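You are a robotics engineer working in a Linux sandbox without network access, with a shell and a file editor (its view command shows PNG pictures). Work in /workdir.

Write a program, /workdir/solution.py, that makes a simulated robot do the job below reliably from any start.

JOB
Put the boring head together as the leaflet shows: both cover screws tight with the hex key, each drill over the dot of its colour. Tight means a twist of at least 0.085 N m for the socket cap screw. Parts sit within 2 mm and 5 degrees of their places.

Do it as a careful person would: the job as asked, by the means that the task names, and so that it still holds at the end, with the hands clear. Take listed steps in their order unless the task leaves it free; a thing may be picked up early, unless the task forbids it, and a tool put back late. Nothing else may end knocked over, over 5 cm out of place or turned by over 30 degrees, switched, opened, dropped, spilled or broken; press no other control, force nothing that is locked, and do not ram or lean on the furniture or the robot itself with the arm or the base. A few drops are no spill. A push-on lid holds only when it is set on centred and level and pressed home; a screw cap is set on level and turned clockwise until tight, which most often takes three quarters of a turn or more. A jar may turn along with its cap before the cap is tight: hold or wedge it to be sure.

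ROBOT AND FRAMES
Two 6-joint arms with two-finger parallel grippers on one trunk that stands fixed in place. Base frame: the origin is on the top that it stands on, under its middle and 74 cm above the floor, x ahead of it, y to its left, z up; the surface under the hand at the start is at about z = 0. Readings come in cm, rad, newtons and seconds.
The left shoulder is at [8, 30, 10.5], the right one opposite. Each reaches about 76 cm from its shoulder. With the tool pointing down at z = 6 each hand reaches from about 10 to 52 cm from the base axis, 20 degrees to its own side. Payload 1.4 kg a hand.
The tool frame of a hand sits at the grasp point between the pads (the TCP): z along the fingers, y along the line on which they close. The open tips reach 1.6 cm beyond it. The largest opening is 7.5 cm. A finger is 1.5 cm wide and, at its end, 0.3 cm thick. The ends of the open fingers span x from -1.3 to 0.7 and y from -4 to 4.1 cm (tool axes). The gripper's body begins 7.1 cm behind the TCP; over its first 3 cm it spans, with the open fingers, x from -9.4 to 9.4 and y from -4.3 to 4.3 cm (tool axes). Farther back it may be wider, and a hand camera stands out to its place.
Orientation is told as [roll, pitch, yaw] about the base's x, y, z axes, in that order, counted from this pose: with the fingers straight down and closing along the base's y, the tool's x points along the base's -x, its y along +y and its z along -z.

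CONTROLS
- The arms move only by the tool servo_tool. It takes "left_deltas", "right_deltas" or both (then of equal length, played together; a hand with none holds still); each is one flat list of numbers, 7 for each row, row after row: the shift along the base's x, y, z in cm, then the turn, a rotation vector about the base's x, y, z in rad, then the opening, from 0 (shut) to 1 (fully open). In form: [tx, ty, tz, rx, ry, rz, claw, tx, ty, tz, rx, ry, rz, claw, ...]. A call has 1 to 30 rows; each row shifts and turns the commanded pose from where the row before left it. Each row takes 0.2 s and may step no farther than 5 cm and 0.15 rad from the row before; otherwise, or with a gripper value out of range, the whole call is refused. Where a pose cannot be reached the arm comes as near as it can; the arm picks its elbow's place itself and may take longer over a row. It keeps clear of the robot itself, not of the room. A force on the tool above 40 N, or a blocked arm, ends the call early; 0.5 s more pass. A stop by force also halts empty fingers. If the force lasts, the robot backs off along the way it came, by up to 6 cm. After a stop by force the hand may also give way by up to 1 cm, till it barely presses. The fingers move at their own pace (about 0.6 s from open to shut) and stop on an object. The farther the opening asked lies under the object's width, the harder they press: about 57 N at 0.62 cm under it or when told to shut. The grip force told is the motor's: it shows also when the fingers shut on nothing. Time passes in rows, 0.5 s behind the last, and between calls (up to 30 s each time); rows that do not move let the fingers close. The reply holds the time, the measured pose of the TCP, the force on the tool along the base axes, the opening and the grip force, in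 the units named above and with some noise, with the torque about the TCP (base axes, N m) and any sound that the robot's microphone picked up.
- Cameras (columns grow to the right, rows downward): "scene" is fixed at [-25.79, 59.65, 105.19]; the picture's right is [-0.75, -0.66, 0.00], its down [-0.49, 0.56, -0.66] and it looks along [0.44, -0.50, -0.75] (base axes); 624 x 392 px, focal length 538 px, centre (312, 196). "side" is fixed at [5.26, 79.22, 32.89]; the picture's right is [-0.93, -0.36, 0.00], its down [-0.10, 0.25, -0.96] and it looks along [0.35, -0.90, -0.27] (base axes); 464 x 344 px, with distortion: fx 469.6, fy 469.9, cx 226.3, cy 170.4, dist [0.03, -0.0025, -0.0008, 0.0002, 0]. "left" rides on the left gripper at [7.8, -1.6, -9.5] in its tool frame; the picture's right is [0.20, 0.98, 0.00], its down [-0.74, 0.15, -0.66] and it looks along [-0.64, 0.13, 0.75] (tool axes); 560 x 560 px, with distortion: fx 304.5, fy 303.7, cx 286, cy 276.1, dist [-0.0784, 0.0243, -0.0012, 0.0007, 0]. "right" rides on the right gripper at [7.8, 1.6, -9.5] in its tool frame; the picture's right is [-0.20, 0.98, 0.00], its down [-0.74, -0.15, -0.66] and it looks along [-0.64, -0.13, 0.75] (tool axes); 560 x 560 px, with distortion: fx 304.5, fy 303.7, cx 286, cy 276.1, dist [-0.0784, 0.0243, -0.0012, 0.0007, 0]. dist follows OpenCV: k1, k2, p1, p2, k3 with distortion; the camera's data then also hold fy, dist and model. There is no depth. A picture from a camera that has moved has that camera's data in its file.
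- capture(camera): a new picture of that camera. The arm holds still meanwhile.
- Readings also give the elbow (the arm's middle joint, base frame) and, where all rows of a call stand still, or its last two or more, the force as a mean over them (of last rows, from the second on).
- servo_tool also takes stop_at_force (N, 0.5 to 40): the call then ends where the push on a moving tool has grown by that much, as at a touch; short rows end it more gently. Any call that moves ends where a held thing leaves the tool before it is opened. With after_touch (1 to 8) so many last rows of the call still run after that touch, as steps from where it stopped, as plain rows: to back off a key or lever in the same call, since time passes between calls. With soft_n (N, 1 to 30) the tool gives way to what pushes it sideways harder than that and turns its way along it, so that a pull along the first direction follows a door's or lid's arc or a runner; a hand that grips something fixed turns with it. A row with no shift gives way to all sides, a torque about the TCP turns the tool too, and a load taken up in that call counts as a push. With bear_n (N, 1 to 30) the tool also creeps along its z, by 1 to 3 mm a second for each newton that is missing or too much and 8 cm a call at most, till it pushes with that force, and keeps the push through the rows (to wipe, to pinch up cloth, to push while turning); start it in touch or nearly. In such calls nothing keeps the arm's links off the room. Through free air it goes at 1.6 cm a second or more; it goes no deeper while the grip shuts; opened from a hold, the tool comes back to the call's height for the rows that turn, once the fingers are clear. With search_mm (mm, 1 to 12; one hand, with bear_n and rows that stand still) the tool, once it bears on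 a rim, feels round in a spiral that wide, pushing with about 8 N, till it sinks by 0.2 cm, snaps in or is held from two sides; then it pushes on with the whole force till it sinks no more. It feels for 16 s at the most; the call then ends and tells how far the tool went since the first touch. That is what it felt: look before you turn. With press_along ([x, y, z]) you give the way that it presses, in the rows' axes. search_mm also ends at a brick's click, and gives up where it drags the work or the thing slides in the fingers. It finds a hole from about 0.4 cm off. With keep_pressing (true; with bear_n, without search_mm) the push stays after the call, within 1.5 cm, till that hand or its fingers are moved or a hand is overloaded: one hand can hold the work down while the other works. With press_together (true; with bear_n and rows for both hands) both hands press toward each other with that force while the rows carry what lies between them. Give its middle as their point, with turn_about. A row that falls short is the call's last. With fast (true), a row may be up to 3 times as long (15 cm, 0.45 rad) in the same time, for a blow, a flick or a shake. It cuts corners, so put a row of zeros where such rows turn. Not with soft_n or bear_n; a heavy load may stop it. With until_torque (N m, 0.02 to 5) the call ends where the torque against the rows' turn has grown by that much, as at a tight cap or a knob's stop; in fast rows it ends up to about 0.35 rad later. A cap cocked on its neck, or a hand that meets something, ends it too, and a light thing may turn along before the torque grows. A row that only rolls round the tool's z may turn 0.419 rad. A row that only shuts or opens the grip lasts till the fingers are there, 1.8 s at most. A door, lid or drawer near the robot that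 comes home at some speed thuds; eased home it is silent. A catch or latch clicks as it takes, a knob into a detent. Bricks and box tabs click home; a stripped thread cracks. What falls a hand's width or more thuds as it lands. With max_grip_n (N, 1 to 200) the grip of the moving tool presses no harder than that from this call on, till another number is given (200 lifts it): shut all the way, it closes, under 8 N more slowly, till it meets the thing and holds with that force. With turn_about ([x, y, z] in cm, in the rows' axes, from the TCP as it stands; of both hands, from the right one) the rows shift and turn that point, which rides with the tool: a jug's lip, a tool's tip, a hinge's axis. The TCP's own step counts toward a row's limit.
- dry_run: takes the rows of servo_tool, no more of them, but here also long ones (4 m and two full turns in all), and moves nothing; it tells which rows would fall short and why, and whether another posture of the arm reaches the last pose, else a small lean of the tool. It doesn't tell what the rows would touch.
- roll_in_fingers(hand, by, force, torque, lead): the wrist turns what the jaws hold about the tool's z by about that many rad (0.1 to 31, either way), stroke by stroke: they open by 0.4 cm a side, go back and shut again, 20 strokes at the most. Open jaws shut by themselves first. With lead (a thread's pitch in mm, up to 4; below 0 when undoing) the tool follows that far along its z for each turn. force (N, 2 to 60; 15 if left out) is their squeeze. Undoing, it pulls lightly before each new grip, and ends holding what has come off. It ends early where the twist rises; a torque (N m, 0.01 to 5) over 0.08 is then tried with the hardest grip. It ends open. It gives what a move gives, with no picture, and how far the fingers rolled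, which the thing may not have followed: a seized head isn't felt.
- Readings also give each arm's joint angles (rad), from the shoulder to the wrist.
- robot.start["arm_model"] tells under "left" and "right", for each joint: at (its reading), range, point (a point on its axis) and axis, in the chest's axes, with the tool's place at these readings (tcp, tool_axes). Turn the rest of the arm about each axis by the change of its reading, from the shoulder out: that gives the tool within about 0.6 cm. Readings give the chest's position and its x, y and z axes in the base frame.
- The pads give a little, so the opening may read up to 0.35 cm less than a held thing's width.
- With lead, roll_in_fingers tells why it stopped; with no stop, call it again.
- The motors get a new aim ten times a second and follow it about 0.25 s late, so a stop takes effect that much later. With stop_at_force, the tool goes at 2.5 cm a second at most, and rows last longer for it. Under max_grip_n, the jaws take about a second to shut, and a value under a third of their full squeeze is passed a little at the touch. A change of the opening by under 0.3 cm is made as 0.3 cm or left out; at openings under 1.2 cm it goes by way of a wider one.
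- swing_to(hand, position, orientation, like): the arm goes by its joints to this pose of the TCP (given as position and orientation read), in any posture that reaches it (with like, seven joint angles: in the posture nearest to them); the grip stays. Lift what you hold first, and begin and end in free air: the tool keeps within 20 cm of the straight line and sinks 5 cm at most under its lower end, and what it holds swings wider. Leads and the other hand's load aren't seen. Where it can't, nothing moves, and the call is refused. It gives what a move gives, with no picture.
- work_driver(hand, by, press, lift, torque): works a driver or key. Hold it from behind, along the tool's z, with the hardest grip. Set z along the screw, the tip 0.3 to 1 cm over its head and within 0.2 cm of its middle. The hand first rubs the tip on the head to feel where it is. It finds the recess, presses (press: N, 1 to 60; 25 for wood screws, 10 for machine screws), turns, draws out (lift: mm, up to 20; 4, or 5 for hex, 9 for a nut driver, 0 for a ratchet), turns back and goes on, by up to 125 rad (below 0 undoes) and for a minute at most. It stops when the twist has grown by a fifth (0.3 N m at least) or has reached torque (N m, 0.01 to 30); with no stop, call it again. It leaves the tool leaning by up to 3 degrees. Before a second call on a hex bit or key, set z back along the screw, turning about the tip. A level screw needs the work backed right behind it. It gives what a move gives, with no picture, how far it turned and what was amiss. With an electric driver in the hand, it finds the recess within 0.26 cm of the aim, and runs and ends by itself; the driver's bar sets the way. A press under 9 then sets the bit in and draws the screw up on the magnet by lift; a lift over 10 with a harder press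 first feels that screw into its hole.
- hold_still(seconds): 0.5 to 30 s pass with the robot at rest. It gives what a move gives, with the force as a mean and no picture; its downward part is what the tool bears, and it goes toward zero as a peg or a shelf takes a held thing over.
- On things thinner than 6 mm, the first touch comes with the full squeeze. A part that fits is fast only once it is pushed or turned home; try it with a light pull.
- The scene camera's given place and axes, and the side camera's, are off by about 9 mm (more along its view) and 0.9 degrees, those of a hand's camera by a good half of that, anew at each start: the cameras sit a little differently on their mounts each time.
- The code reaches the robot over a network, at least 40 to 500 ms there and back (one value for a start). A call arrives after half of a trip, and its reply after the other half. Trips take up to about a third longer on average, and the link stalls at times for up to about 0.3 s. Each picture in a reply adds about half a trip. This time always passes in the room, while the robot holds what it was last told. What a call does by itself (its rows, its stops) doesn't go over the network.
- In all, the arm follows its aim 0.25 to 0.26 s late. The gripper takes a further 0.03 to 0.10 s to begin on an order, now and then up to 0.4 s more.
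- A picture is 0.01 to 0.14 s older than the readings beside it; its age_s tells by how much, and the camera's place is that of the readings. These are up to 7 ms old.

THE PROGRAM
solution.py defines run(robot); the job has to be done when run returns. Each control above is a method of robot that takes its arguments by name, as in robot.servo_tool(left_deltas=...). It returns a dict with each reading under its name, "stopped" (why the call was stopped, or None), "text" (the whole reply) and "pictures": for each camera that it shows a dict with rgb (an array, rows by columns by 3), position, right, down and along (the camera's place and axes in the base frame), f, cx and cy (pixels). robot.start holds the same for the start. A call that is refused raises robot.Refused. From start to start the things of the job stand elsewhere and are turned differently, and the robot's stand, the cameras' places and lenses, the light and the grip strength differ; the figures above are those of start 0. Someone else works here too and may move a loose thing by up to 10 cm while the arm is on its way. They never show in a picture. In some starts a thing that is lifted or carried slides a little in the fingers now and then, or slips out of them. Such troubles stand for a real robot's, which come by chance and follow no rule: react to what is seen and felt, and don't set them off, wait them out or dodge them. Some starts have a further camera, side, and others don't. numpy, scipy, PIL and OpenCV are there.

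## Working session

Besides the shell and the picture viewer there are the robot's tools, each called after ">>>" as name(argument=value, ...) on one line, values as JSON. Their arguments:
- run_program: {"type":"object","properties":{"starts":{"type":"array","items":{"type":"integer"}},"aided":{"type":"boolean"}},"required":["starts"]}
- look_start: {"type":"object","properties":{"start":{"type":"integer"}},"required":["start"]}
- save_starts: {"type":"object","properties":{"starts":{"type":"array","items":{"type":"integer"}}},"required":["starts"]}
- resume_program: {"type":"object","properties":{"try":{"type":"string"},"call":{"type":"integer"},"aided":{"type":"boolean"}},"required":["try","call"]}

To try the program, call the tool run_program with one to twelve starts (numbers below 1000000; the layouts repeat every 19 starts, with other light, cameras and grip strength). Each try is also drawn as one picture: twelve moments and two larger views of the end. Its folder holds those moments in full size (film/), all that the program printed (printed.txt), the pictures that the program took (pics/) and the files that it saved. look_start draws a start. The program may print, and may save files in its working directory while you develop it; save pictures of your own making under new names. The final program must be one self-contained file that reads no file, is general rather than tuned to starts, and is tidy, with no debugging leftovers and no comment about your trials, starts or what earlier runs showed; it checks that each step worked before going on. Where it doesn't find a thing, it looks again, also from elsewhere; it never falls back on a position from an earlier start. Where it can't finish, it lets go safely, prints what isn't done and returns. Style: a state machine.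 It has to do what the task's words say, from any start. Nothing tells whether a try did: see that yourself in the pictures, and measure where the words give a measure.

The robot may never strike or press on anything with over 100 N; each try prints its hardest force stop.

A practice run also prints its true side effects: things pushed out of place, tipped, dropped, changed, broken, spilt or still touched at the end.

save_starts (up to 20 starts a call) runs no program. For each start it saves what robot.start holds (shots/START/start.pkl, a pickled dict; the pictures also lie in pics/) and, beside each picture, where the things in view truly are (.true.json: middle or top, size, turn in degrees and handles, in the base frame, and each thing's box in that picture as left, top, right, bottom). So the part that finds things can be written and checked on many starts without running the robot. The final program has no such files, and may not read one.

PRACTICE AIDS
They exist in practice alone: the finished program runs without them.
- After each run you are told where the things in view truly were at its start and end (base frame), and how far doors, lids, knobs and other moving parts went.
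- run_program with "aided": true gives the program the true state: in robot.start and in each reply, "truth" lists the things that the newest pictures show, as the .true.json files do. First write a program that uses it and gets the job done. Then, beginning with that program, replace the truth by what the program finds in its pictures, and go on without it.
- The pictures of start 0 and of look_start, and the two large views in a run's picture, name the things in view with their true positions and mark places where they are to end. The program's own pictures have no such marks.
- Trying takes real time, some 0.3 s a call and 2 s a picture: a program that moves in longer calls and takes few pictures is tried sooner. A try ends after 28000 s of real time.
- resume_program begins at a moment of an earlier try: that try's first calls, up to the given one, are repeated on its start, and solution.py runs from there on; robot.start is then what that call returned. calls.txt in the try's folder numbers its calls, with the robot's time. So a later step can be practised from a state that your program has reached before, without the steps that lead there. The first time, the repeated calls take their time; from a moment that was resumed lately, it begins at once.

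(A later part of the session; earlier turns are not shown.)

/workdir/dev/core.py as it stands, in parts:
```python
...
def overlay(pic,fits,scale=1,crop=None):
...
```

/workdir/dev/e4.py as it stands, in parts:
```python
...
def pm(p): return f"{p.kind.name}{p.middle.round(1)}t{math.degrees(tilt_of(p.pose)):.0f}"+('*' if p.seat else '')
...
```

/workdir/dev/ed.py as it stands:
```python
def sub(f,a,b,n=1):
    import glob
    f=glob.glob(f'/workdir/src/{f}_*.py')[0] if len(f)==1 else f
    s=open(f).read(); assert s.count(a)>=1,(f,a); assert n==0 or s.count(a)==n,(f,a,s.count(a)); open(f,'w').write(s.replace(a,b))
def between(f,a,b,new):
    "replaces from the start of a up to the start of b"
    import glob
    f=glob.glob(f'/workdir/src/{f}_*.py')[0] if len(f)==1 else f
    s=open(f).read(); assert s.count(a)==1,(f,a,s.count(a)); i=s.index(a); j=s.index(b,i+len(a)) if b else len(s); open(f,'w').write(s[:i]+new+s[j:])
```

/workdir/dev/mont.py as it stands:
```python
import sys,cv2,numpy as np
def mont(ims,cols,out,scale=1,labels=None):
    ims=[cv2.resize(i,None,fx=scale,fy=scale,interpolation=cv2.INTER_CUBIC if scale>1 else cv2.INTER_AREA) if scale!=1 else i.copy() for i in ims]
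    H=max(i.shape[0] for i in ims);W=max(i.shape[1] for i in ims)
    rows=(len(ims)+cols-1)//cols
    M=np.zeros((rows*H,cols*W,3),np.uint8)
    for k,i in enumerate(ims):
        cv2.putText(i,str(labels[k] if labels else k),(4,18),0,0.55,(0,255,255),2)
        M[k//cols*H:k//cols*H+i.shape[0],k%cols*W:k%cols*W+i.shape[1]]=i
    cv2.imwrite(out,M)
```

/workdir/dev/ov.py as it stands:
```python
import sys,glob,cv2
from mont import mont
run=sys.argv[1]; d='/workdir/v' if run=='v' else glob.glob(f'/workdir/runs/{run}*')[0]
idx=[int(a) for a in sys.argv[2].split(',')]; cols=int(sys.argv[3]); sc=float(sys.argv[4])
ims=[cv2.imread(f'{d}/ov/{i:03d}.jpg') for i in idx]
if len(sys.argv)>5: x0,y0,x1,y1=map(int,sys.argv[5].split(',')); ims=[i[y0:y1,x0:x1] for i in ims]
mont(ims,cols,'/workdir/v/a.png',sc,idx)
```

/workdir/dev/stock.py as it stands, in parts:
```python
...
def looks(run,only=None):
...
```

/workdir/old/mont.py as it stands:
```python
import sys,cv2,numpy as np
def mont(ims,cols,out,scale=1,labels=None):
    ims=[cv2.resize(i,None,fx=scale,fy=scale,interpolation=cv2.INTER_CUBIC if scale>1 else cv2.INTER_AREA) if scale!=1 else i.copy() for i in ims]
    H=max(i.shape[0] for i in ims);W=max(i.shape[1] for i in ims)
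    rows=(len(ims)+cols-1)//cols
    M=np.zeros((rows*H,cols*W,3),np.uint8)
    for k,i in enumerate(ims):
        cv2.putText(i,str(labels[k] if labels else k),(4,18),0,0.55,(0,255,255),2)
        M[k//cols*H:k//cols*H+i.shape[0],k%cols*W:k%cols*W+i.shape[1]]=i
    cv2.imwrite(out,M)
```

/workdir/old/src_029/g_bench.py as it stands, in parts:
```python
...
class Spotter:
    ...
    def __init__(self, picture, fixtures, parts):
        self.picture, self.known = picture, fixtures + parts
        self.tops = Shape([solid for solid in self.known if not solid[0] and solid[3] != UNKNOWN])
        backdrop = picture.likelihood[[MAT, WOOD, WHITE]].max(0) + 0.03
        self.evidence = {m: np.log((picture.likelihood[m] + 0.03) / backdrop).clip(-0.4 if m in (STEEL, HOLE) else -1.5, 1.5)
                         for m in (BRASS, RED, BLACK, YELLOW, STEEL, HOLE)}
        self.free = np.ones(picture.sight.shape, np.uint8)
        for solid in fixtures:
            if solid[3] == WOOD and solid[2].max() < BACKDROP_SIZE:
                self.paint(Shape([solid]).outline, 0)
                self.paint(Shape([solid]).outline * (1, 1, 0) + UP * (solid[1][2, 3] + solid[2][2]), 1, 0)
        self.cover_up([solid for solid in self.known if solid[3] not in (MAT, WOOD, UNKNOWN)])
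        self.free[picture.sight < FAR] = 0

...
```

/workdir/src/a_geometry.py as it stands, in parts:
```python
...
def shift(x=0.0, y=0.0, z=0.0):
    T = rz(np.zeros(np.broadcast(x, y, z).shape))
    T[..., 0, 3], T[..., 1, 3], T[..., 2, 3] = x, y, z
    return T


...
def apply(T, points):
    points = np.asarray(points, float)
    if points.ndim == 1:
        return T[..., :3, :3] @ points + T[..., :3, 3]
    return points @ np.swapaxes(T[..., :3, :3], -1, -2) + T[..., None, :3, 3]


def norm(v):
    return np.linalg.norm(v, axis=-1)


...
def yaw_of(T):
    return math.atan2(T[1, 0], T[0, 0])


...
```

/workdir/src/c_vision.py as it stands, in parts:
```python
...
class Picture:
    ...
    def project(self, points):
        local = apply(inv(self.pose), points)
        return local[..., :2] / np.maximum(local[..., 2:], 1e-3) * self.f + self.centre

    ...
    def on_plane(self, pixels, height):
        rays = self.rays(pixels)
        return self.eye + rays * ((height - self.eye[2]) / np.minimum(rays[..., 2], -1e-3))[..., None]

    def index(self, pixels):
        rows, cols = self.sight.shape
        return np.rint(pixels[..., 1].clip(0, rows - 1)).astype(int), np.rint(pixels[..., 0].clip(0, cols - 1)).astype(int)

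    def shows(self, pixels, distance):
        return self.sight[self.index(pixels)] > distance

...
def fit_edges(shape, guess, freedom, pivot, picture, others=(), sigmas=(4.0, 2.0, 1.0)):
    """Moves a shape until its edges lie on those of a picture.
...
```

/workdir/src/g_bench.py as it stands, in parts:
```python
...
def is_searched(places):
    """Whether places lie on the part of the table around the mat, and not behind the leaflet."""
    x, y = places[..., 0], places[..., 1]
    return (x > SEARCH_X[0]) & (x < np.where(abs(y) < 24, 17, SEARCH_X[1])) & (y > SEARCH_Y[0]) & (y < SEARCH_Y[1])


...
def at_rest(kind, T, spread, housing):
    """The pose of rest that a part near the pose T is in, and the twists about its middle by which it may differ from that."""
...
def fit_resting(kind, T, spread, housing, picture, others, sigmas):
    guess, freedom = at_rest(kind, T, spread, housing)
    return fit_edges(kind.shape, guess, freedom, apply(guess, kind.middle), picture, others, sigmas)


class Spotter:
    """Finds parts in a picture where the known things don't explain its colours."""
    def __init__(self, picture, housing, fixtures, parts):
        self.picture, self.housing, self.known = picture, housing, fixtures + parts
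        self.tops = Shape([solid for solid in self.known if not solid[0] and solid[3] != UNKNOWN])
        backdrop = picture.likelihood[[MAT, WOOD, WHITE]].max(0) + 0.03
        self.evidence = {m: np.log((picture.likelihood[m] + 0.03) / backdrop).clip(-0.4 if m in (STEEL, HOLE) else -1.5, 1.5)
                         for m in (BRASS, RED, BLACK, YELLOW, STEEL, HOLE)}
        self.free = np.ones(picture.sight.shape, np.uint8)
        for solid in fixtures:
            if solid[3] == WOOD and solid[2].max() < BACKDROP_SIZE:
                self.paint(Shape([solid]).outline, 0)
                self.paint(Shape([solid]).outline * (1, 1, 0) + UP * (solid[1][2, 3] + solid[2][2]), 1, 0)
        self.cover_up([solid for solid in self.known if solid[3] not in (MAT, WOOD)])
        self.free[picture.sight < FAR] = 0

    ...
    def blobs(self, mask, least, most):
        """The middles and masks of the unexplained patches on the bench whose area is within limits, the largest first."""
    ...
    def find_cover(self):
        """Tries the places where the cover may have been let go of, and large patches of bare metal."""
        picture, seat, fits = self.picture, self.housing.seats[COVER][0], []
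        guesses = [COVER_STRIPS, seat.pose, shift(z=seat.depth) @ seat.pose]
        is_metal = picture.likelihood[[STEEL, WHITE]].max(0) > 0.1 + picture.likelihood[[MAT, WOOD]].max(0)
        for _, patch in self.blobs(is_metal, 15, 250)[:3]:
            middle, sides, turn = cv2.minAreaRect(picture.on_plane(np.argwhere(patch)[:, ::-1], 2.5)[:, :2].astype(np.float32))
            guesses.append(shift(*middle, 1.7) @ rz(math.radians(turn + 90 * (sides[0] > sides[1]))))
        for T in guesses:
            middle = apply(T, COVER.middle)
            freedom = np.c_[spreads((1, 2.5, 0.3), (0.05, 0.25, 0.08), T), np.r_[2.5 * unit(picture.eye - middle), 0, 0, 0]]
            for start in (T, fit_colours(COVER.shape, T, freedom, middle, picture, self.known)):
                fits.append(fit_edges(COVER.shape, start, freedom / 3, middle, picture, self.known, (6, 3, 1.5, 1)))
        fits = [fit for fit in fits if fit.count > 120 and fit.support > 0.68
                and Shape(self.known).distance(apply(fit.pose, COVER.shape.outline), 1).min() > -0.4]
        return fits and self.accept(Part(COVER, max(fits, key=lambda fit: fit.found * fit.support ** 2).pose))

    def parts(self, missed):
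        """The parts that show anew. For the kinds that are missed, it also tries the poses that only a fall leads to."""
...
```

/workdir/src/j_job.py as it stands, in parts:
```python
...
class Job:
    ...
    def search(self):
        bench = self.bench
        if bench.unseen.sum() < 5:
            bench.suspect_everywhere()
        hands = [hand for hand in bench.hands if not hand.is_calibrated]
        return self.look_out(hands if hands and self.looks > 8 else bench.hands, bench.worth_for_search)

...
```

>>> run_program(starts=[51,52,53,54,55,56,57,58,59], aided=true)

```text
start 51: the program ran to its end; ended at 1332 s after 791 calls; force stops 0; side effects: none; picture: runs/030_start51/film.png
truly, at the start (base frame, cm): geared spindle middle [40.9, 40.4, 3.5], turned 28.0 degrees; red dowel drill middle [34.5, -13.0, 4.1], turned -90.0 degrees; geared spindle middle [40.4, 28.8, 3.5], turned -147.0 degrees; black dowel drill middle [34.5, -17.4, 4.1], turned -90.0 degrees; geared spindle middle [34.5, 28.6, 3.7], turned -90.0 degrees; red dowel drill middle [29.5, -21.8, 4.1], turned -90.0 degrees; geared spindle middle [20.2, 37.0, 3.5], turned 117.0 degrees; black dowel drill middle [29.5, -13.0, 4.1], turned -90.0 degrees; geared spindle middle [22.0, 26.6, 3.5], turned -168.0 degrees; red dowel drill middle [34.5, -21.8, 4.1], turned -90.0 degrees; geared spindle middle [37.2, 53.5, 1.3], turned 22.0 degrees; black dowel drill middle [29.5, -17.4, 4.1], turned -90.0 degrees; gear cover plate middle [43.3, 10.0, 2.2], turned -89.0 degrees; brass index pin middle [46.5, -14.4, 3.4], turned 127.0 degrees; socket cap screw middle [44.4, -10.5, 1.3], turned -37.0 degrees; yellow t-handle hex key middle [43.0, -17.0, 5.6], turned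 -90.0 degrees
truly, at the end (base frame, cm): geared spindle middle [32.7, 11.7, 4.7], turned -152.0 degrees; red dowel drill middle [34.5, -13.0, 4.1], turned -90.0 degrees; geared spindle middle [32.8, 8.5, 4.7], turned 129.0 degrees; black dowel drill middle [34.5, -17.4, 4.1], turned -90.0 degrees; geared spindle middle [32.8, 2.1, 4.7], turned -125.0 degrees; red dowel drill middle [29.5, -21.8, 4.1], turned -90.0 degrees; geared spindle middle [32.7, 14.9, 4.7], turned -141.0 degrees; black dowel drill middle [29.5, -13.0, 4.1], turned -90.0 degrees; geared spindle middle [32.8, 5.3, 4.7], turned 154.0 degrees; red dowel drill middle [34.5, -21.8, 4.1], turned -90.0 degrees; geared spindle middle [32.7, 18.1, 4.7], turned -158.0 degrees; black dowel drill middle [29.5, -17.4, 4.1], turned -90.0 degrees; gear cover plate middle [32.7, 10.1, 4.5], turned -90.0 degrees; brass index pin middle [46.5, -14.4, 3.4], turned 127.0 degrees; socket cap screw middle [32.8, -1.1, 5.1], turned -116.0 degrees
Setback: the spindle is not as it was.
Setback: the spindle is not as it should be in the left hand.
Setback: the spindle slipped out of the left hand.
Setback: the cover does not go in.
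Setback: the cover does not go in.
Setback: the fingers closed to 0.00 cm on the screw.
Setback: the fingers closed to 0.00 cm on the screw.
Setback: the right hand finds no clear way.
Setback: the right hand finds no clear way.
Setback: the screw is not as it was.
Not done: put the screw into its place at y = 11.2 cm in the head.
Not done: tighten the screw at y = -11.2 cm in the head.
Not done: tighten the screw at y = 11.2 cm in the head.
Not done: put the red drill into its place at y = 8.0 cm in the head.
Not done: put the black drill into its place at y = 4.8 cm in the head.
Not done: put the red drill into its place at y = 1.6 cm in the head.
Not done: put the black drill into its place at y = -1.6 cm in the head.
Not done: put the red drill into its place at y = -4.8 cm in the head.
Not done: put the black drill into its place at y = -8.0 cm in the head.
Not done: put the index pin into its place at y = -14.4 cm in the head.
real 2170s cpu 154s calls 791 pics 180 mem 377

start 52: the program ran to its end; ended at 1572 s after 1100 calls; force stops 0; side effects: none; picture: runs/030_start52/film.png
truly, at the start (base frame, cm): geared spindle middle [47.9, 29.6, 3.5], turned -93.0 degrees; red dowel drill middle [39.5, -18.0, 4.1], turned -90.0 degrees; geared spindle middle [48.2, 36.2, 3.5], turned -43.0 degrees; black dowel drill middle [39.5, -22.4, 4.1], turned -90.0 degrees; geared spindle middle [44.5, 21.5, 3.5], turned -13.0 degrees; red dowel drill middle [34.5, -26.8, 4.1], turned -90.0 degrees; geared spindle middle [40.3, 43.0, 3.5], turned 121.0 degrees; black dowel drill middle [34.5, -18.0, 4.1], turned -90.0 degrees; geared spindle middle [27.1, 17.5, 3.5], turned 77.0 degrees; red dowel drill middle [39.5, -26.8, 4.1], turned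 -90.0 degrees; geared spindle middle [29.1, 26.7, 3.5], turned 89.0 degrees; black dowel drill middle [34.5, -22.4, 4.1], turned -90.0 degrees; gear cover plate middle [48.3, 5.0, 2.2], turned -89.0 degrees; brass index pin middle [26.4, -30.2, 3.4], turned -66.0 degrees; socket cap screw middle [24.5, 23.5, 1.3], turned 177.0 degrees; socket cap screw middle [30.0, -17.2, 1.3], turned 148.0 degrees
truly, at the end (base frame, cm): geared spindle middle [37.8, 6.5, 4.7], turned -170.0 degrees; red dowel drill middle [37.9, 13.0, 8.2], turned -48.0 degrees; geared spindle middle [37.9, 9.8, 4.7], turned -127.0 degrees; black dowel drill middle [37.8, 3.4, 8.2], turned -62.0 degrees; geared spindle middle [37.7, 0.2, 4.7], turned -82.0 degrees; red dowel drill middle [37.7, 0.1, 8.2], turned -56.0 degrees; geared spindle middle [37.9, 13.0, 4.7], turned 7.0 degrees; black dowel drill middle [37.9, 9.8, 8.2], turned -63.0 degrees; geared spindle middle [37.7, -3.0, 4.7], turned 59.0 degrees; red dowel drill middle [37.8, 6.6, 8.2], turned -58.0 degrees; geared spindle middle [37.8, 3.4, 4.7], turned 27.0 degrees; black dowel drill middle [37.7, -3.0, 8.2], turned -65.0 degrees; gear cover plate middle [37.8, 5.0, 4.5], turned -91.0 degrees; brass index pin middle [37.6, -9.4, 4.8], turned -126.0 degrees; socket cap screw middle [37.6, -6.2, 4.5], turned -52.0 degrees; socket cap screw middle [38.0, 16.2, 4.5], turned -63.0 degrees
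Setback: the screw is not as it was.
The boring head is put together.
real 2824s cpu 127s calls 1100 pics 226 mem 383

start 53: the program ran to its end; ended at 1722 s after 1274 calls; force stops 0; side effects: none; picture: runs/030_start53/film.png
truly, at the start (base frame, cm): geared spindle middle [44.3, 42.2, 3.5], turned -51.0 degrees; red dowel drill middle [34.5, -13.0, 4.1], turned -90.0 degrees; geared spindle middle [40.5, 29.7, 3.5], turned 82.0 degrees; black dowel drill middle [34.5, -17.4, 4.1], turned -90.0 degrees; geared spindle middle [44.8, 35.3, 3.5], turned 115.0 degrees; red dowel drill middle [29.5, -21.8, 4.1], turned -90.0 degrees; geared spindle middle [23.7, 19.3, 3.5], turned -98.0 degrees; black dowel drill middle [29.5, -13.0, 4.1], turned -90.0 degrees; geared spindle middle [20.7, 35.8, 3.5], turned 169.0 degrees; red dowel drill middle [34.5, -21.8, 4.1], turned -90.0 degrees; geared spindle middle [17.7, 12.5, 3.5], turned 179.0 degrees; black dowel drill middle [29.5, -17.4, 4.1], turned -90.0 degrees; gear cover plate middle [43.3, 10.0, 2.2], turned -89.0 degrees; brass index pin middle [48.0, -6.0, 3.4], turned 148.0 degrees; socket cap screw middle [15.0, 7.6, 0.4], turned 163.0 degrees; socket cap screw middle [38.3, -4.5, 1.3], turned 95.0 degrees
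truly, at the end (base frame, cm): geared spindle middle [32.8, 18.1, 4.7], turned -166.0 degrees; red dowel drill middle [32.8, 18.0, 8.2], turned -60.0 degrees; geared spindle middle [32.7, 8.4, 4.7], turned -1.0 degrees; black dowel drill middle [32.7, 8.4, 8.2], turned -47.0 degrees; geared spindle middle [32.8, 11.6, 4.7], turned 7.0 degrees; red dowel drill middle [32.8, 11.6, 8.2], turned -41.0 degrees; geared spindle middle [32.7, 5.2, 4.7], turned -154.0 degrees; black dowel drill middle [32.8, 14.8, 8.2], turned -56.0 degrees; geared spindle middle [32.8, 14.8, 4.7], turned 51.0 degrees; red dowel drill middle [32.7, 5.2, 8.2], turned -59.0 degrees; geared spindle middle [32.7, 2.0, 4.7], turned -162.0 degrees; black dowel drill middle [32.6, 2.0, 8.2], turned -72.0 degrees; gear cover plate middle [32.8, 10.0, 4.5], turned -90.0 degrees; brass index pin middle [48.0, -6.0, 3.4], turned 148.0 degrees; socket cap screw middle [32.6, -1.2, 4.5], turned -30.0 degrees; socket cap screw middle [32.9, 21.2, 4.5], turned -95.0 degrees
Setback: the cover does not go in.
Setback: the cover does not go in.
Not done: put the index pin into its place at y = -14.4 cm in the head.
real 3271s cpu 135s calls 1274 pics 277 mem 335

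start 54: the program ran to its end; ended at 1632 s after 1285 calls; force stops 0; side effects: none; picture: runs/030_start54/film.png
truly, at the start (base frame, cm): geared spindle middle [44.1, 24.9, 3.5], turned 92.0 degrees; red dowel drill middle [39.5, -28.0, 4.1], turned -90.0 degrees; geared spindle middle [51.5, 21.1, 3.5], turned 99.0 degrees; black dowel drill middle [39.5, -32.4, 4.1], turned -90.0 degrees; geared spindle middle [43.1, 13.2, 3.5], turned 145.0 degrees; red dowel drill middle [34.5, -36.8, 4.1], turned -90.0 degrees; geared spindle middle [24.5, 7.5, 3.5], turned 129.0 degrees; black dowel drill middle [34.5, -28.0, 4.1], turned -90.0 degrees; geared spindle middle [24.3, 17.5, 3.5], turned 97.0 degrees; red dowel drill middle [39.5, -36.8, 4.1], turned -90.0 degrees; geared spindle middle [35.9, 33.1, 3.5], turned 74.0 degrees; black dowel drill middle [34.5, -32.4, 4.1], turned -90.0 degrees; gear cover plate middle [48.3, -5.0, 2.2], turned -89.0 degrees; brass index pin middle [42.4, -36.2, 3.4], turned 25.0 degrees; socket cap screw middle [30.4, -26.4, 1.3], turned -124.0 degrees; yellow t-handle hex key middle [48.0, -32.0, 5.6], turned -90.0 degrees
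truly, at the end (base frame, cm): geared spindle middle [37.9, -0.2, 4.7], turned 28.0 degrees; red dowel drill middle [37.9, 3.0, 8.2], turned -47.0 degrees; geared spindle middle [37.9, -3.4, 4.7], turned 35.0 degrees; black dowel drill middle [37.9, -6.6, 8.2], turned -60.0 degrees; geared spindle middle [37.9, -9.8, 4.7], turned 109.0 degrees; red dowel drill middle [37.9, -9.8, 8.2], turned -49.0 degrees; geared spindle middle [37.9, -13.0, 4.7], turned 101.0 degrees; black dowel drill middle [37.9, -0.2, 8.2], turned -55.0 degrees; geared spindle middle [37.9, -6.6, 4.7], turned 64.0 degrees; red dowel drill middle [37.9, -3.4, 8.2], turned -31.0 degrees; geared spindle middle [38.0, 3.0, 4.7], turned -3.0 degrees; black dowel drill middle [37.9, -13.0, 8.2], turned -62.0 degrees; gear cover plate middle [37.9, -5.1, 4.5], turned -90.0 degrees; brass index pin middle [37.9, -19.4, 4.8], turned -22.0 degrees; socket cap screw middle [38.0, 6.2, 4.5], turned -63.0 degrees; yellow t-handle hex key middle [48.1, -31.9, 5.6], turned -89.0 degrees
The boring head is put together.
real 3066s cpu 151s calls 1285 pics 276 mem 374

start 55: the program ran to its end; ended at 1422 s after 1002 calls; force stops 0; side effects: none; picture: runs/030_start55/film.png
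truly, at the start (base frame, cm): geared spindle middle [39.5, 36.0, 3.7], turned -90.0 degrees; red dowel drill middle [39.5, -18.0, 4.1], turned -90.0 degrees; geared spindle middle [49.3, 32.6, 3.5], turned -28.0 degrees; black dowel drill middle [39.5, -22.4, 4.1], turned -90.0 degrees; geared spindle middle [51.3, 27.0, 3.5], turned 108.0 degrees; red dowel drill middle [34.5, -26.8, 4.1], turned -90.0 degrees; geared spindle middle [31.3, 43.4, 3.5], turned -62.0 degrees; black dowel drill middle [34.5, -18.0, 4.1], turned -90.0 degrees; geared spindle middle [41.2, 42.0, 3.5], turned -131.0 degrees; red dowel drill middle [39.5, -26.8, 4.1], turned -90.0 degrees; geared spindle middle [22.7, 29.8, 3.5], turned -105.0 degrees; black dowel drill middle [34.5, -22.4, 4.1], turned -90.0 degrees; gear cover plate middle [48.3, 5.0, 2.2], turned -89.0 degrees; brass index pin middle [21.9, -19.2, 3.4], turned 44.0 degrees; socket cap screw middle [27.4, 24.0, 1.3], turned -163.0 degrees; socket cap screw middle [24.0, 9.2, 1.3], turned 175.0 degrees
truly, at the end (base frame, cm): geared spindle middle [37.9, 6.7, 4.7], turned 169.0 degrees; red dowel drill middle [37.9, 13.1, 8.2], turned -61.0 degrees; geared spindle middle [37.9, 3.5, 4.7], turned -125.0 degrees; black dowel drill middle [37.9, 3.5, 8.2], turned -55.0 degrees; geared spindle middle [38.0, -2.9, 4.7], turned 73.0 degrees; red dowel drill middle [37.9, 0.3, 8.2], turned -55.0 degrees; geared spindle middle [37.9, 13.1, 4.7], turned -177.0 degrees; black dowel drill middle [38.0, 9.9, 8.2], turned -60.0 degrees; geared spindle middle [38.0, 9.9, 4.7], turned 119.0 degrees; red dowel drill middle [37.9, 6.7, 8.2], turned -58.0 degrees; geared spindle middle [38.0, 0.3, 4.7], turned 166.0 degrees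; black dowel drill middle [38.0, -3.0, 8.2], turned -62.0 degrees; gear cover plate middle [37.9, 5.1, 4.5], turned -90.0 degrees; brass index pin middle [38.0, -9.3, 4.8], turned -49.0 degrees; socket cap screw middle [37.9, 16.3, 4.5], turned -47.0 degrees; socket cap screw middle [38.0, -6.1, 4.5], turned -16.0 degrees
Setback: the spindle slipped out of the left hand.
The boring head is put together.
real 2640s cpu 118s calls 1002 pics 202 mem 368

start 56: the program ran to its end; ended at 1450 s after 908 calls; force stops 0; side effects: none; picture: runs/030_start56/film.png
truly, at the start (base frame, cm): geared spindle middle [43.1, 23.7, 3.5], turned 154.0 degrees; red dowel drill middle [34.5, -18.0, 4.1], turned -90.0 degrees; geared spindle middle [46.0, 33.0, 3.5], turned -29.0 degrees; black dowel drill middle [34.5, -22.4, 4.1], turned -90.0 degrees; geared spindle middle [40.2, 30.3, 3.5], turned 92.0 degrees; red dowel drill middle [29.5, -26.8, 4.1], turned -90.0 degrees; geared spindle middle [29.3, 44.2, 2.6], turned 18.0 degrees; black dowel drill middle [29.5, -18.0, 4.1], turned -90.0 degrees; geared spindle middle [20.1, 31.7, 3.5], turned -56.0 degrees; red dowel drill middle [34.5, -26.8, 4.1], turned -90.0 degrees; geared spindle middle [16.8, 12.2, 3.5], turned -112.0 degrees; black dowel drill middle [29.5, -22.4, 4.1], turned -90.0 degrees; gear cover plate middle [43.3, 5.0, 2.2], turned -89.0 degrees; brass index pin middle [20.1, 18.7, 3.4], turned 7.0 degrees; socket cap screw middle [25.3, 11.1, 1.3], turned -171.0 degrees; socket cap screw middle [21.8, 14.1, 1.3], turned 159.0 degrees
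truly, at the end (base frame, cm): geared spindle middle [32.7, 0.3, 4.7], turned 66.0 degrees; red dowel drill middle [34.5, -18.0, 4.1], turned -90.0 degrees; geared spindle middle [32.7, 6.7, 4.7], turned -128.0 degrees; black dowel drill middle [34.5, -22.4, 4.1], turned -90.0 degrees; geared spindle middle [32.7, 3.5, 4.7], turned -11.0 degrees; red dowel drill middle [29.5, -26.8, 4.1], turned -90.0 degrees; geared spindle middle [32.7, 9.9, 4.7], turned -99.0 degrees; black dowel drill middle [29.5, -18.0, 4.1], turned -90.0 degrees; geared spindle middle [32.8, 13.1, 4.7], turned -173.0 degrees; red dowel drill middle [34.5, -26.8, 4.1], turned -90.0 degrees; geared spindle middle [32.7, -2.9, 4.7], turned -100.0 degrees; black dowel drill middle [29.5, -22.4, 4.1], turned -90.0 degrees; gear cover plate middle [32.7, 5.1, 4.5], turned -90.0 degrees; brass index pin middle [20.1, 18.7, 3.4], turned 7.0 degrees; socket cap screw middle [32.8, 16.3, 5.0], turned -162.0 degrees; socket cap screw middle [32.6, -6.1, 4.5], turned -3.0 degrees
Setback: the spindle is not as it was.
Not done: tighten the screw at y = 11.2 cm in the head.
Not done: put the red drill into its place at y = 8.0 cm in the head.
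Not done: put the black drill into its place at y = 4.8 cm in the head.
Not done: put the red drill into its place at y = 1.6 cm in the head.
Not done: put the black drill into its place at y = -1.6 cm in the head.
Not done: put the red drill into its place at y = -4.8 cm in the head.
Not done: put the black drill into its place at y = -8.0 cm in the head.
Not done: put the index pin into its place at y = -14.4 cm in the head.
Not done: put the key back into its block.
real 2312s cpu 161s calls 908 pics 221 mem 367

start 57: the program ran to its end; ended at 1189 s after 872 calls; force stops 0; side effects: none; picture: runs/030_start57/film.png
truly, at the start (base frame, cm): geared spindle middle [51.9, 11.1, 3.5], turned -155.0 degrees; red dowel drill middle [39.5, -28.0, 4.1], turned -90.0 degrees; geared spindle middle [46.7, 23.7, 3.5], turned -168.0 degrees; black dowel drill middle [39.5, -32.4, 4.1], turned -90.0 degrees; geared spindle middle [47.9, 18.1, 3.5], turned -51.0 degrees; red dowel drill middle [34.5, -36.8, 4.1], turned -90.0 degrees; geared spindle middle [23.7, 18.8, 3.5], turned -110.0 degrees; black dowel drill middle [34.5, -28.0, 4.1], turned -90.0 degrees; geared spindle middle [30.9, 34.1, 2.6], turned 104.0 degrees; red dowel drill middle [39.5, -36.8, 4.1], turned -90.0 degrees; geared spindle middle [28.8, 4.0, 3.5], turned -7.0 degrees; black dowel drill middle [34.5, -32.4, 4.1], turned -90.0 degrees; gear cover plate middle [48.3, -5.0, 2.2], turned -89.0 degrees; brass index pin middle [51.3, -33.5, 3.4], turned 82.0 degrees; socket cap screw middle [28.1, -28.8, 1.3], turned -110.0 degrees; yellow t-handle hex key middle [48.0, -32.0, 5.6], turned -90.0 degrees
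truly, at the end (base frame, cm): geared spindle middle [37.5, -9.8, 4.7], turned 177.0 degrees; red dowel drill middle [39.5, -28.0, 4.1], turned -90.0 degrees; geared spindle middle [37.5, -0.2, 4.7], turned 125.0 degrees; black dowel drill middle [39.5, -32.4, 4.1], turned -90.0 degrees; geared spindle middle [37.6, -6.6, 4.7], turned -99.0 degrees; red dowel drill middle [34.5, -36.8, 4.1], turned -90.0 degrees; geared spindle middle [37.6, -3.4, 4.7], turned -157.0 degrees; black dowel drill middle [34.5, -28.0, 4.1], turned -90.0 degrees; geared spindle middle [37.6, 3.0, 4.7], turned 7.0 degrees; red dowel drill middle [39.5, -36.8, 4.1], turned -90.0 degrees; geared spindle middle [37.5, -13.0, 4.7], turned -30.0 degrees; black dowel drill middle [34.5, -32.4, 4.1], turned -90.0 degrees; gear cover plate middle [37.5, -5.0, 4.5], turned -90.0 degrees; brass index pin middle [51.3, -33.5, 3.4], turned 82.0 degrees; socket cap screw middle [37.6, -16.2, 4.5], turned -25.0 degrees; socket cap screw middle [37.5, 6.2, 5.0], turned 176.0 degrees
Setback: the spindle is not as it was.
Setback: the key is not as it was.
Not done: tighten the screw at y = 11.2 cm in the head.
Not done: put the red drill into its place at y = 8.0 cm in the head.
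Not done: put the black drill into its place at y = 4.8 cm in the head.
Not done: put the red drill into its place at y = 1.6 cm in the head.
Not done: put the black drill into its place at y = -1.6 cm in the head.
Not done: put the red drill into its place at y = -4.8 cm in the head.
Not done: put the black drill into its place at y = -8.0 cm in the head.
Not done: put the index pin into its place at y = -14.4 cm in the head.
Not done: put the key back into its block.
real 1976s cpu 124s calls 872 pics 204 mem 376

start 58: the program ran to its end; ended at 1861 s after 1213 calls; force stops 0; side effects: none; picture: runs/030_start58/film.png
truly, at the start (base frame, cm): geared spindle middle [49.2, 26.2, 3.5], turned 23.0 degrees; red dowel drill middle [39.5, -18.0, 4.1], turned -90.0 degrees; geared spindle middle [49.0, 34.8, 3.5], turned -94.0 degrees; black dowel drill middle [39.5, -22.4, 4.1], turned -90.0 degrees; geared spindle middle [43.6, 32.2, 3.5], turned 45.0 degrees; red dowel drill middle [34.5, -26.8, 4.1], turned -90.0 degrees; geared spindle middle [25.4, 25.1, 3.5], turned -30.0 degrees; black dowel drill middle [34.5, -18.0, 4.1], turned -90.0 degrees; geared spindle middle [41.2, 40.4, 3.5], turned -74.0 degrees; red dowel drill middle [39.5, -26.8, 4.1], turned -90.0 degrees; geared spindle middle [21.7, 1.5, 3.5], turned 57.0 degrees; black dowel drill middle [34.5, -22.4, 4.1], turned -90.0 degrees; gear cover plate middle [48.3, 5.0, 2.2], turned -89.0 degrees; brass index pin middle [51.0, -18.6, 3.4], turned -84.0 degrees; yellow t-handle hex key middle [48.0, -22.0, 5.6], turned -90.0 degrees; boring head housing middle [37.5, 3.5, 2.5], turned -90.0 degrees
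truly, at the end (base frame, cm): geared spindle middle [37.8, 3.3, 4.7], turned -50.0 degrees; red dowel drill middle [37.9, 12.9, 8.2], turned -48.0 degrees; geared spindle middle [37.8, 6.5, 4.7], turned 179.0 degrees; black dowel drill middle [37.7, 3.3, 8.2], turned -65.0 degrees; geared spindle middle [37.9, 12.9, 4.7], turned -69.0 degrees; red dowel drill middle [37.7, 0.1, 8.2], turned -57.0 degrees; geared spindle middle [37.7, 0.1, 4.7], turned -86.0 degrees; black dowel drill middle [37.9, 9.7, 8.2], turned -57.0 degrees; geared spindle middle [37.9, 9.7, 4.7], turned 175.0 degrees; red dowel drill middle [37.8, 6.5, 8.2], turned -51.0 degrees; geared spindle middle [37.7, -3.1, 4.7], turned 30.0 degrees; black dowel drill middle [37.7, -3.1, 8.2], turned -62.0 degrees; gear cover plate middle [37.8, 4.9, 4.5], turned -91.0 degrees; brass index pin middle [37.6, -9.5, 4.8], turned -33.0 degrees; socket cap screw middle [37.6, -6.3, 4.5], turned -72.0 degrees; socket cap screw middle [37.9, 16.1, 4.5], turned -49.0 degrees
Setback: the spindle is not as it was.
Setback: the key does not drive the screw home.
The boring head is put together.
real 3400s cpu 125s calls 1213 pics 235 mem 352

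start 59: the program ran to its end; ended at 1539 s after 1195 calls; force stops 1, the hardest at 42 N; side effects: none; picture: runs/030_start59/film.png
truly, at the start (base frame, cm): geared spindle middle [45.8, 36.6, 3.5], turned -171.0 degrees; red dowel drill middle [39.5, -18.0, 4.1], turned -90.0 degrees; geared spindle middle [46.4, 20.8, 3.5], turned 102.0 degrees; black dowel drill middle [39.5, -22.4, 4.1], turned -90.0 degrees; geared spindle middle [52.2, 29.6, 3.5], turned 167.0 degrees; red dowel drill middle [34.5, -26.8, 4.1], turned -90.0 degrees; geared spindle middle [38.9, 41.6, 3.5], turned 27.0 degrees; black dowel drill middle [34.5, -18.0, 4.1], turned -90.0 degrees; geared spindle middle [22.1, 2.7, 3.5], turned -29.0 degrees; red dowel drill middle [39.5, -26.8, 4.1], turned -90.0 degrees; geared spindle middle [26.3, 16.2, 3.5], turned -18.0 degrees; black dowel drill middle [34.5, -22.4, 4.1], turned -90.0 degrees; gear cover plate middle [48.3, 5.0, 2.2], turned -89.0 degrees; brass index pin middle [26.4, 20.4, 3.4], turned -5.0 degrees; socket cap screw middle [49.3, -16.3, 1.3], turned -6.0 degrees; yellow t-handle hex key middle [48.0, -22.0, 5.6], turned -90.0 degrees
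truly, at the end (base frame, cm): geared spindle middle [37.5, 6.6, 4.7], turned 97.0 degrees; red dowel drill middle [37.5, 13.0, 8.2], turned -59.0 degrees; geared spindle middle [37.5, 0.2, 4.7], turned 41.0 degrees; black dowel drill middle [37.5, 3.4, 8.2], turned -49.0 degrees; geared spindle middle [37.5, 3.4, 4.7], turned 100.0 degrees; red dowel drill middle [37.5, 0.2, 8.2], turned -57.0 degrees; geared spindle middle [37.5, 9.8, 4.7], turned -74.0 degrees; black dowel drill middle [37.6, 9.8, 8.2], turned -56.0 degrees; geared spindle middle [37.5, -3.0, 4.7], turned -60.0 degrees; red dowel drill middle [37.5, 6.6, 8.2], turned -55.0 degrees; geared spindle middle [37.5, 13.0, 4.7], turned 65.0 degrees; black dowel drill middle [37.5, -3.0, 8.2], turned -71.0 degrees; gear cover plate middle [37.5, 5.0, 4.5], turned -90.0 degrees; brass index pin middle [37.5, -9.4, 4.8], turned -33.0 degrees; socket cap screw middle [37.5, 16.2, 4.5], turned -4.0 degrees
Setback: the spindle is not as it was.
Setback: the spindle is not as it should be in the left hand.
Setback: the spindle slipped out of the left hand.
Setback: the screw is not as it was.
Setback: the left hand was stopped.
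Setback: the red drill slipped out of the right hand.
Setback: there is no way to grip the key.
The boring head is put together.
real 3065s cpu 173s calls 1195 pics 244 mem 352
```

```bash
cd /workdir/dev; cat > lg.py <<'E'
import sys,glob,re
f=glob.glob(f'/workdir/runs/{sys.argv[1]}*/log.txt')[0]; lo=int(sys.argv[2]) if len(sys.argv)>2 else 0; hi=int(sys.argv[3]) if len(sys.argv)>3 else 1e9
lvl=int(sys.argv[4]) if len(sys.argv)>4 else 0; W=int(sys.argv[5]) if len(sys.argv)>5 else 170
skip=[r'touch \[|  held|turned|ranged|SEARCH$|TAKE$|RELEASE$|RECOVER$|stock  =[^+]*$|housing',r'touch \[|SEARCH$|TAKE$','xxxx'][lvl]
for l in open(f):
    n=int(l[1:l.index(' ')])
    if lo<=n<=hi and not re.search(skip,l):
        l=l.rstrip().replace(' into its place at y =','').replace(' cm in the head','').replace('put the ','').replace('; the commanded pose is now the measured one','')
        if lvl==0: l=re.sub(r'\(err[^)]*\)','',l)
        print(re.sub(' +',' ',l)[:W])
E
python lg.py 030_start56 560; echo; python lg.py 030_start57 500; echo; python lg.py 030_start53 1100
```

```text
#575 p125 847s !! servo_tool stopped in row 10 (right hand): the torque grew by the amount asked []
#575 p125 847s PULL_TIGHT
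#584 p126 854s PLAN tighten the screw at y = 11.2 | held key r g8.2 lean-12 c0.2 @[-10.00 1.00 0.90] t0.0 h0 > l g8.2 lean-11 c0.1 @[0.28 11.17 4.00] t0.0 h0
#592 p129 866s look right no kit fit s0.79 n898
#600 p130 875s stock -key[-10.1 1. 5.6]t0
#753 p175 1162s GIVE_UP
#907 p221 1445s GIVE_UP
#907 p221 1445s FINISH

#532 p106 644s !! servo_tool stopped in row 10 (right hand): the torque grew by the amount asked []
#532 p106 644s PULL_TIGHT
#541 p107 650s PLAN tighten the screw at y = 11.2 | held key r g8.2 lean-11 c0.2 @[-10.00 5.50 0.90] t0.0 h0 > l g8.2 lean-11 c0.1 @[-0.00 11.20 4.00] t0.0 h0
#554 p110 665s PLAN tighten the screw at y = 11.2 | key[-10. 5.5 5.6]t0 l g8.2 lean-11 c0.1 @[-0.00 11.20 4.00] t0.0 h0
#562 p112 682s stock -key[-10. 5.7 5.4]t2
#562 p112 682s TROUBLE take the key is not as it was
#716 p158 932s GIVE_UP
#871 p204 1184s GIVE_UP
#871 p204 1184s FINISH

#1226 p264 1656s GIVE_UP
#1238 p268 1676s PLAN key back into its block | key[-10. 1.1 5.4]t1 r g8.2 lean-11 c0.3 @[10.50 -27.00 1.10] t0.0 h0
#1263 p274 1703s INSPECT
#1267 p275 1709s INSPECT
#1270 p276 1713s INSPECT
#1273 p277 1716s FINISH
```

```bash
cd /workdir/dev; python ov.py 030_start56 129,130,131 3 0.55; cp ../v/a.png ../v/b.png; python ov.py 030_start57 111,112,113 3 0.55; python - <<'E'
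import cv2,numpy as np
cv2.imwrite('/workdir/v/a.png',np.vstack([cv2.imread('/workdir/v/b.png'),cv2.imread('/workdir/v/a.png')]))
E
python lg.py 030_start53 0 100 0 900 | grep -o "^#[0-9]* p[0-9]*\|.index pin[^t]*t[0-9]*" | tr '\n' ' '; grep -c "index pin" ../runs/030_start53/log.txt; grep "index pin" ../runs/030_start53/log.txt | cut -c1-100
```

```text
#0 p0 #0 p0 #5 p1 #8 p2 #12 p3 #15 p4 #18 p5 #32 p9 #49 p14 #68 p20 0
```

View /workdir/v/a.png

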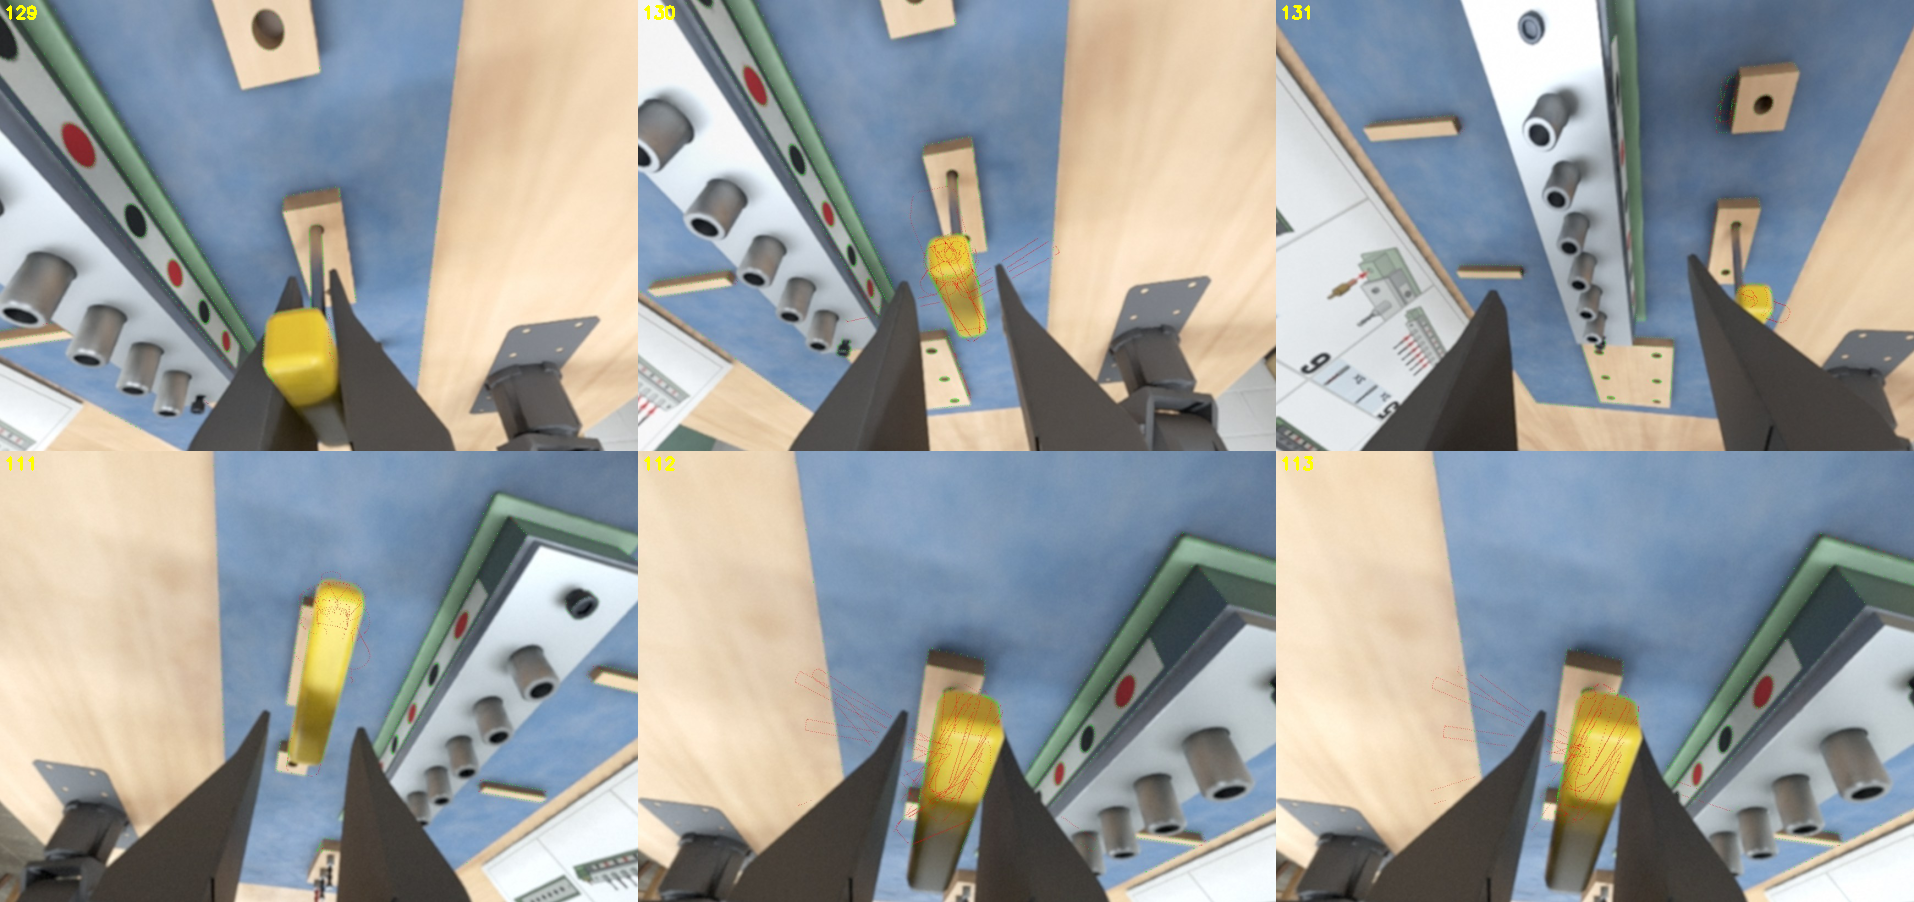

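```bash
cd /workdir/dev; python - <<'E'
from ed import *
sub('g',"if solid[3] not in (MAT, WOOD)])","if solid[3] not in (MAT, WOOD, UNKNOWN)])")
sub('g','''        for _, patch in self.blobs(is_metal, 15, 250)[:3]:
            middle, sides, turn = cv2.minAreaRect(picture.on_plane(np.argwhere(patch)[:, ::-1], 2.5)[:, :2].astype(np.float32))''','''        ground = picture.on_plane(np.moveaxis(np.indices(is_metal.shape)[::-1], 0, -1), 2.5)
        for _, patch in self.blobs(is_metal & is_searched(ground), 15, 250)[:3]:
            middle, sides, turn = cv2.minAreaRect(ground[patch][:, :2].astype(np.float32))''')
E
cat > /tmp/a.py <<'E'
from stock import *
P=np.array([15.5,-16,3.4])
for p,d in looks('030_start53',list(range(1,20))+list(range(218,240))):
    if d['held'] or not p.shows(p.project(P),999) or norm(P-p.eye)>50: continue
    F=Spotter(p,d['H'],d['fixtures'],[s for q in d['parts'] for s in q.solids]).parts([])
    print(d['npic'],round(norm(P-p.eye)),[pm(q) for q in F],end='; ')
print()
ims=[];idx=[]
for run,ns,y in (('030_start56',(130,131,132,133),1.0),('030_start57',(110,111,112,114),5.5)):
  for p,d in looks(run,ns):
    K=[q for q in d['parts'] if q.kind is KEY]
    T=K[0].pose if K else shift(-10,y,0.9)
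    oth=d['fixtures']+[s for q in d['parts'] if q.kind is not KEY for s in q.solids]
    f0=fit_resting(KEY,T,0.4,d['H'],p,oth,(4,2,1))
    g,F=at_rest(KEY,T,0.4,d['H']); F[:,3:5]*=2
    f=fit_edges(KEY.shape,g,F,apply(g,KEY.middle),p,oth,(16,8,4,2,1))
    print(d['npic'],ph(T),f'{f0.support:.2f} {f0.count}',ph(f.pose),f'{math.degrees(yaw_of(f.pose)):.0f} {f.support:.2f} {f.count}')
    px=p.project(apply(f.pose,UP*6)); r=int(1900/norm(apply(f.pose,UP*6)-p.eye))
    if p.shows(px,1): ims.append(cv2.resize(overlay(p,[f],3,(px[0]-r,px[1]-r,px[0]+r,px[1]+r)),(400,400),interpolation=cv2.INTER_AREA)); idx.append(d['npic'])
mont(ims,4,'/workdir/v/a.png',1,idx)
E
PYTHONPATH=$PYTHONPATH:. python /tmp/a.py
```

```text
4 37 ['key[ 10.5 -27.    5.6]t0']; 8 43 ['red drill[  2.  -31.8   4.1]t1']; 11 44 ['index pin[ 16.6 -17.3   2.4]t0']; 14 37 ['red drill[  2.1 -31.8   4.1]t2', 'index pin[ 18.3 -13.9   0.8]t81']; 16 46 []; 17 37 ['index pin[ 18.9 -14.8   0.8]t81']; 19 43 []; 219 29 ['index pin[ 16.7 -16.1   2.4]t0']; 222 49 ['index pin[ 16.8 -16.9   2.5]t0']; 223 38 ['index pin[ 17.3 -16.    2.4]t0']; 224 29 ['index pin[ 16.8 -16.2   2.4]t0']; 231 35 ['index pin[ 16.8 -16.4   2.4]t0']; 237 48 []; 238 44 ['index pin[ 16.6 -17.3   2.5]t0']; 
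130 [-10.06 1.06 1.11] t0.4 h-86 0.43 305 [-10.00 0.93 0.94] t7.0 h87 -178 0.53 330
131 [-10.00 1.00 0.90] t0.0 h0 0.37 170 [-9.97 0.86 1.06] t15.0 h92 0 0.82 161
132 [-10.00 1.00 0.90] t0.0 h0 0.57 183 [-10.00 0.86 1.06] t15.2 h88 -2 0.81 146
133 [-10.00 1.00 0.90] t0.0 h0 0.57 95 [-10.00 0.85 1.09] t15.4 h90 0 0.80 149
110 [-9.94 5.50 1.09] t0.5 h-128 0.47 282 [-10.01 5.46 0.91] t3.7 h88 -179 0.52 270
111 [-9.94 5.50 1.09] t0.5 h-128 0.60 239 [-9.99 5.44 0.90] t6.0 h90 -180 0.63 223
112 [-9.99 5.47 0.90] t2.4 h89 0.43 204 [-10.01 5.41 0.95] t8.4 h89 -179 0.50 184
114 [-10.00 5.50 0.90] t0.0 h0 0.28 73 [-9.85 5.60 1.16] t19.4 h-160 3 0.14 173
```

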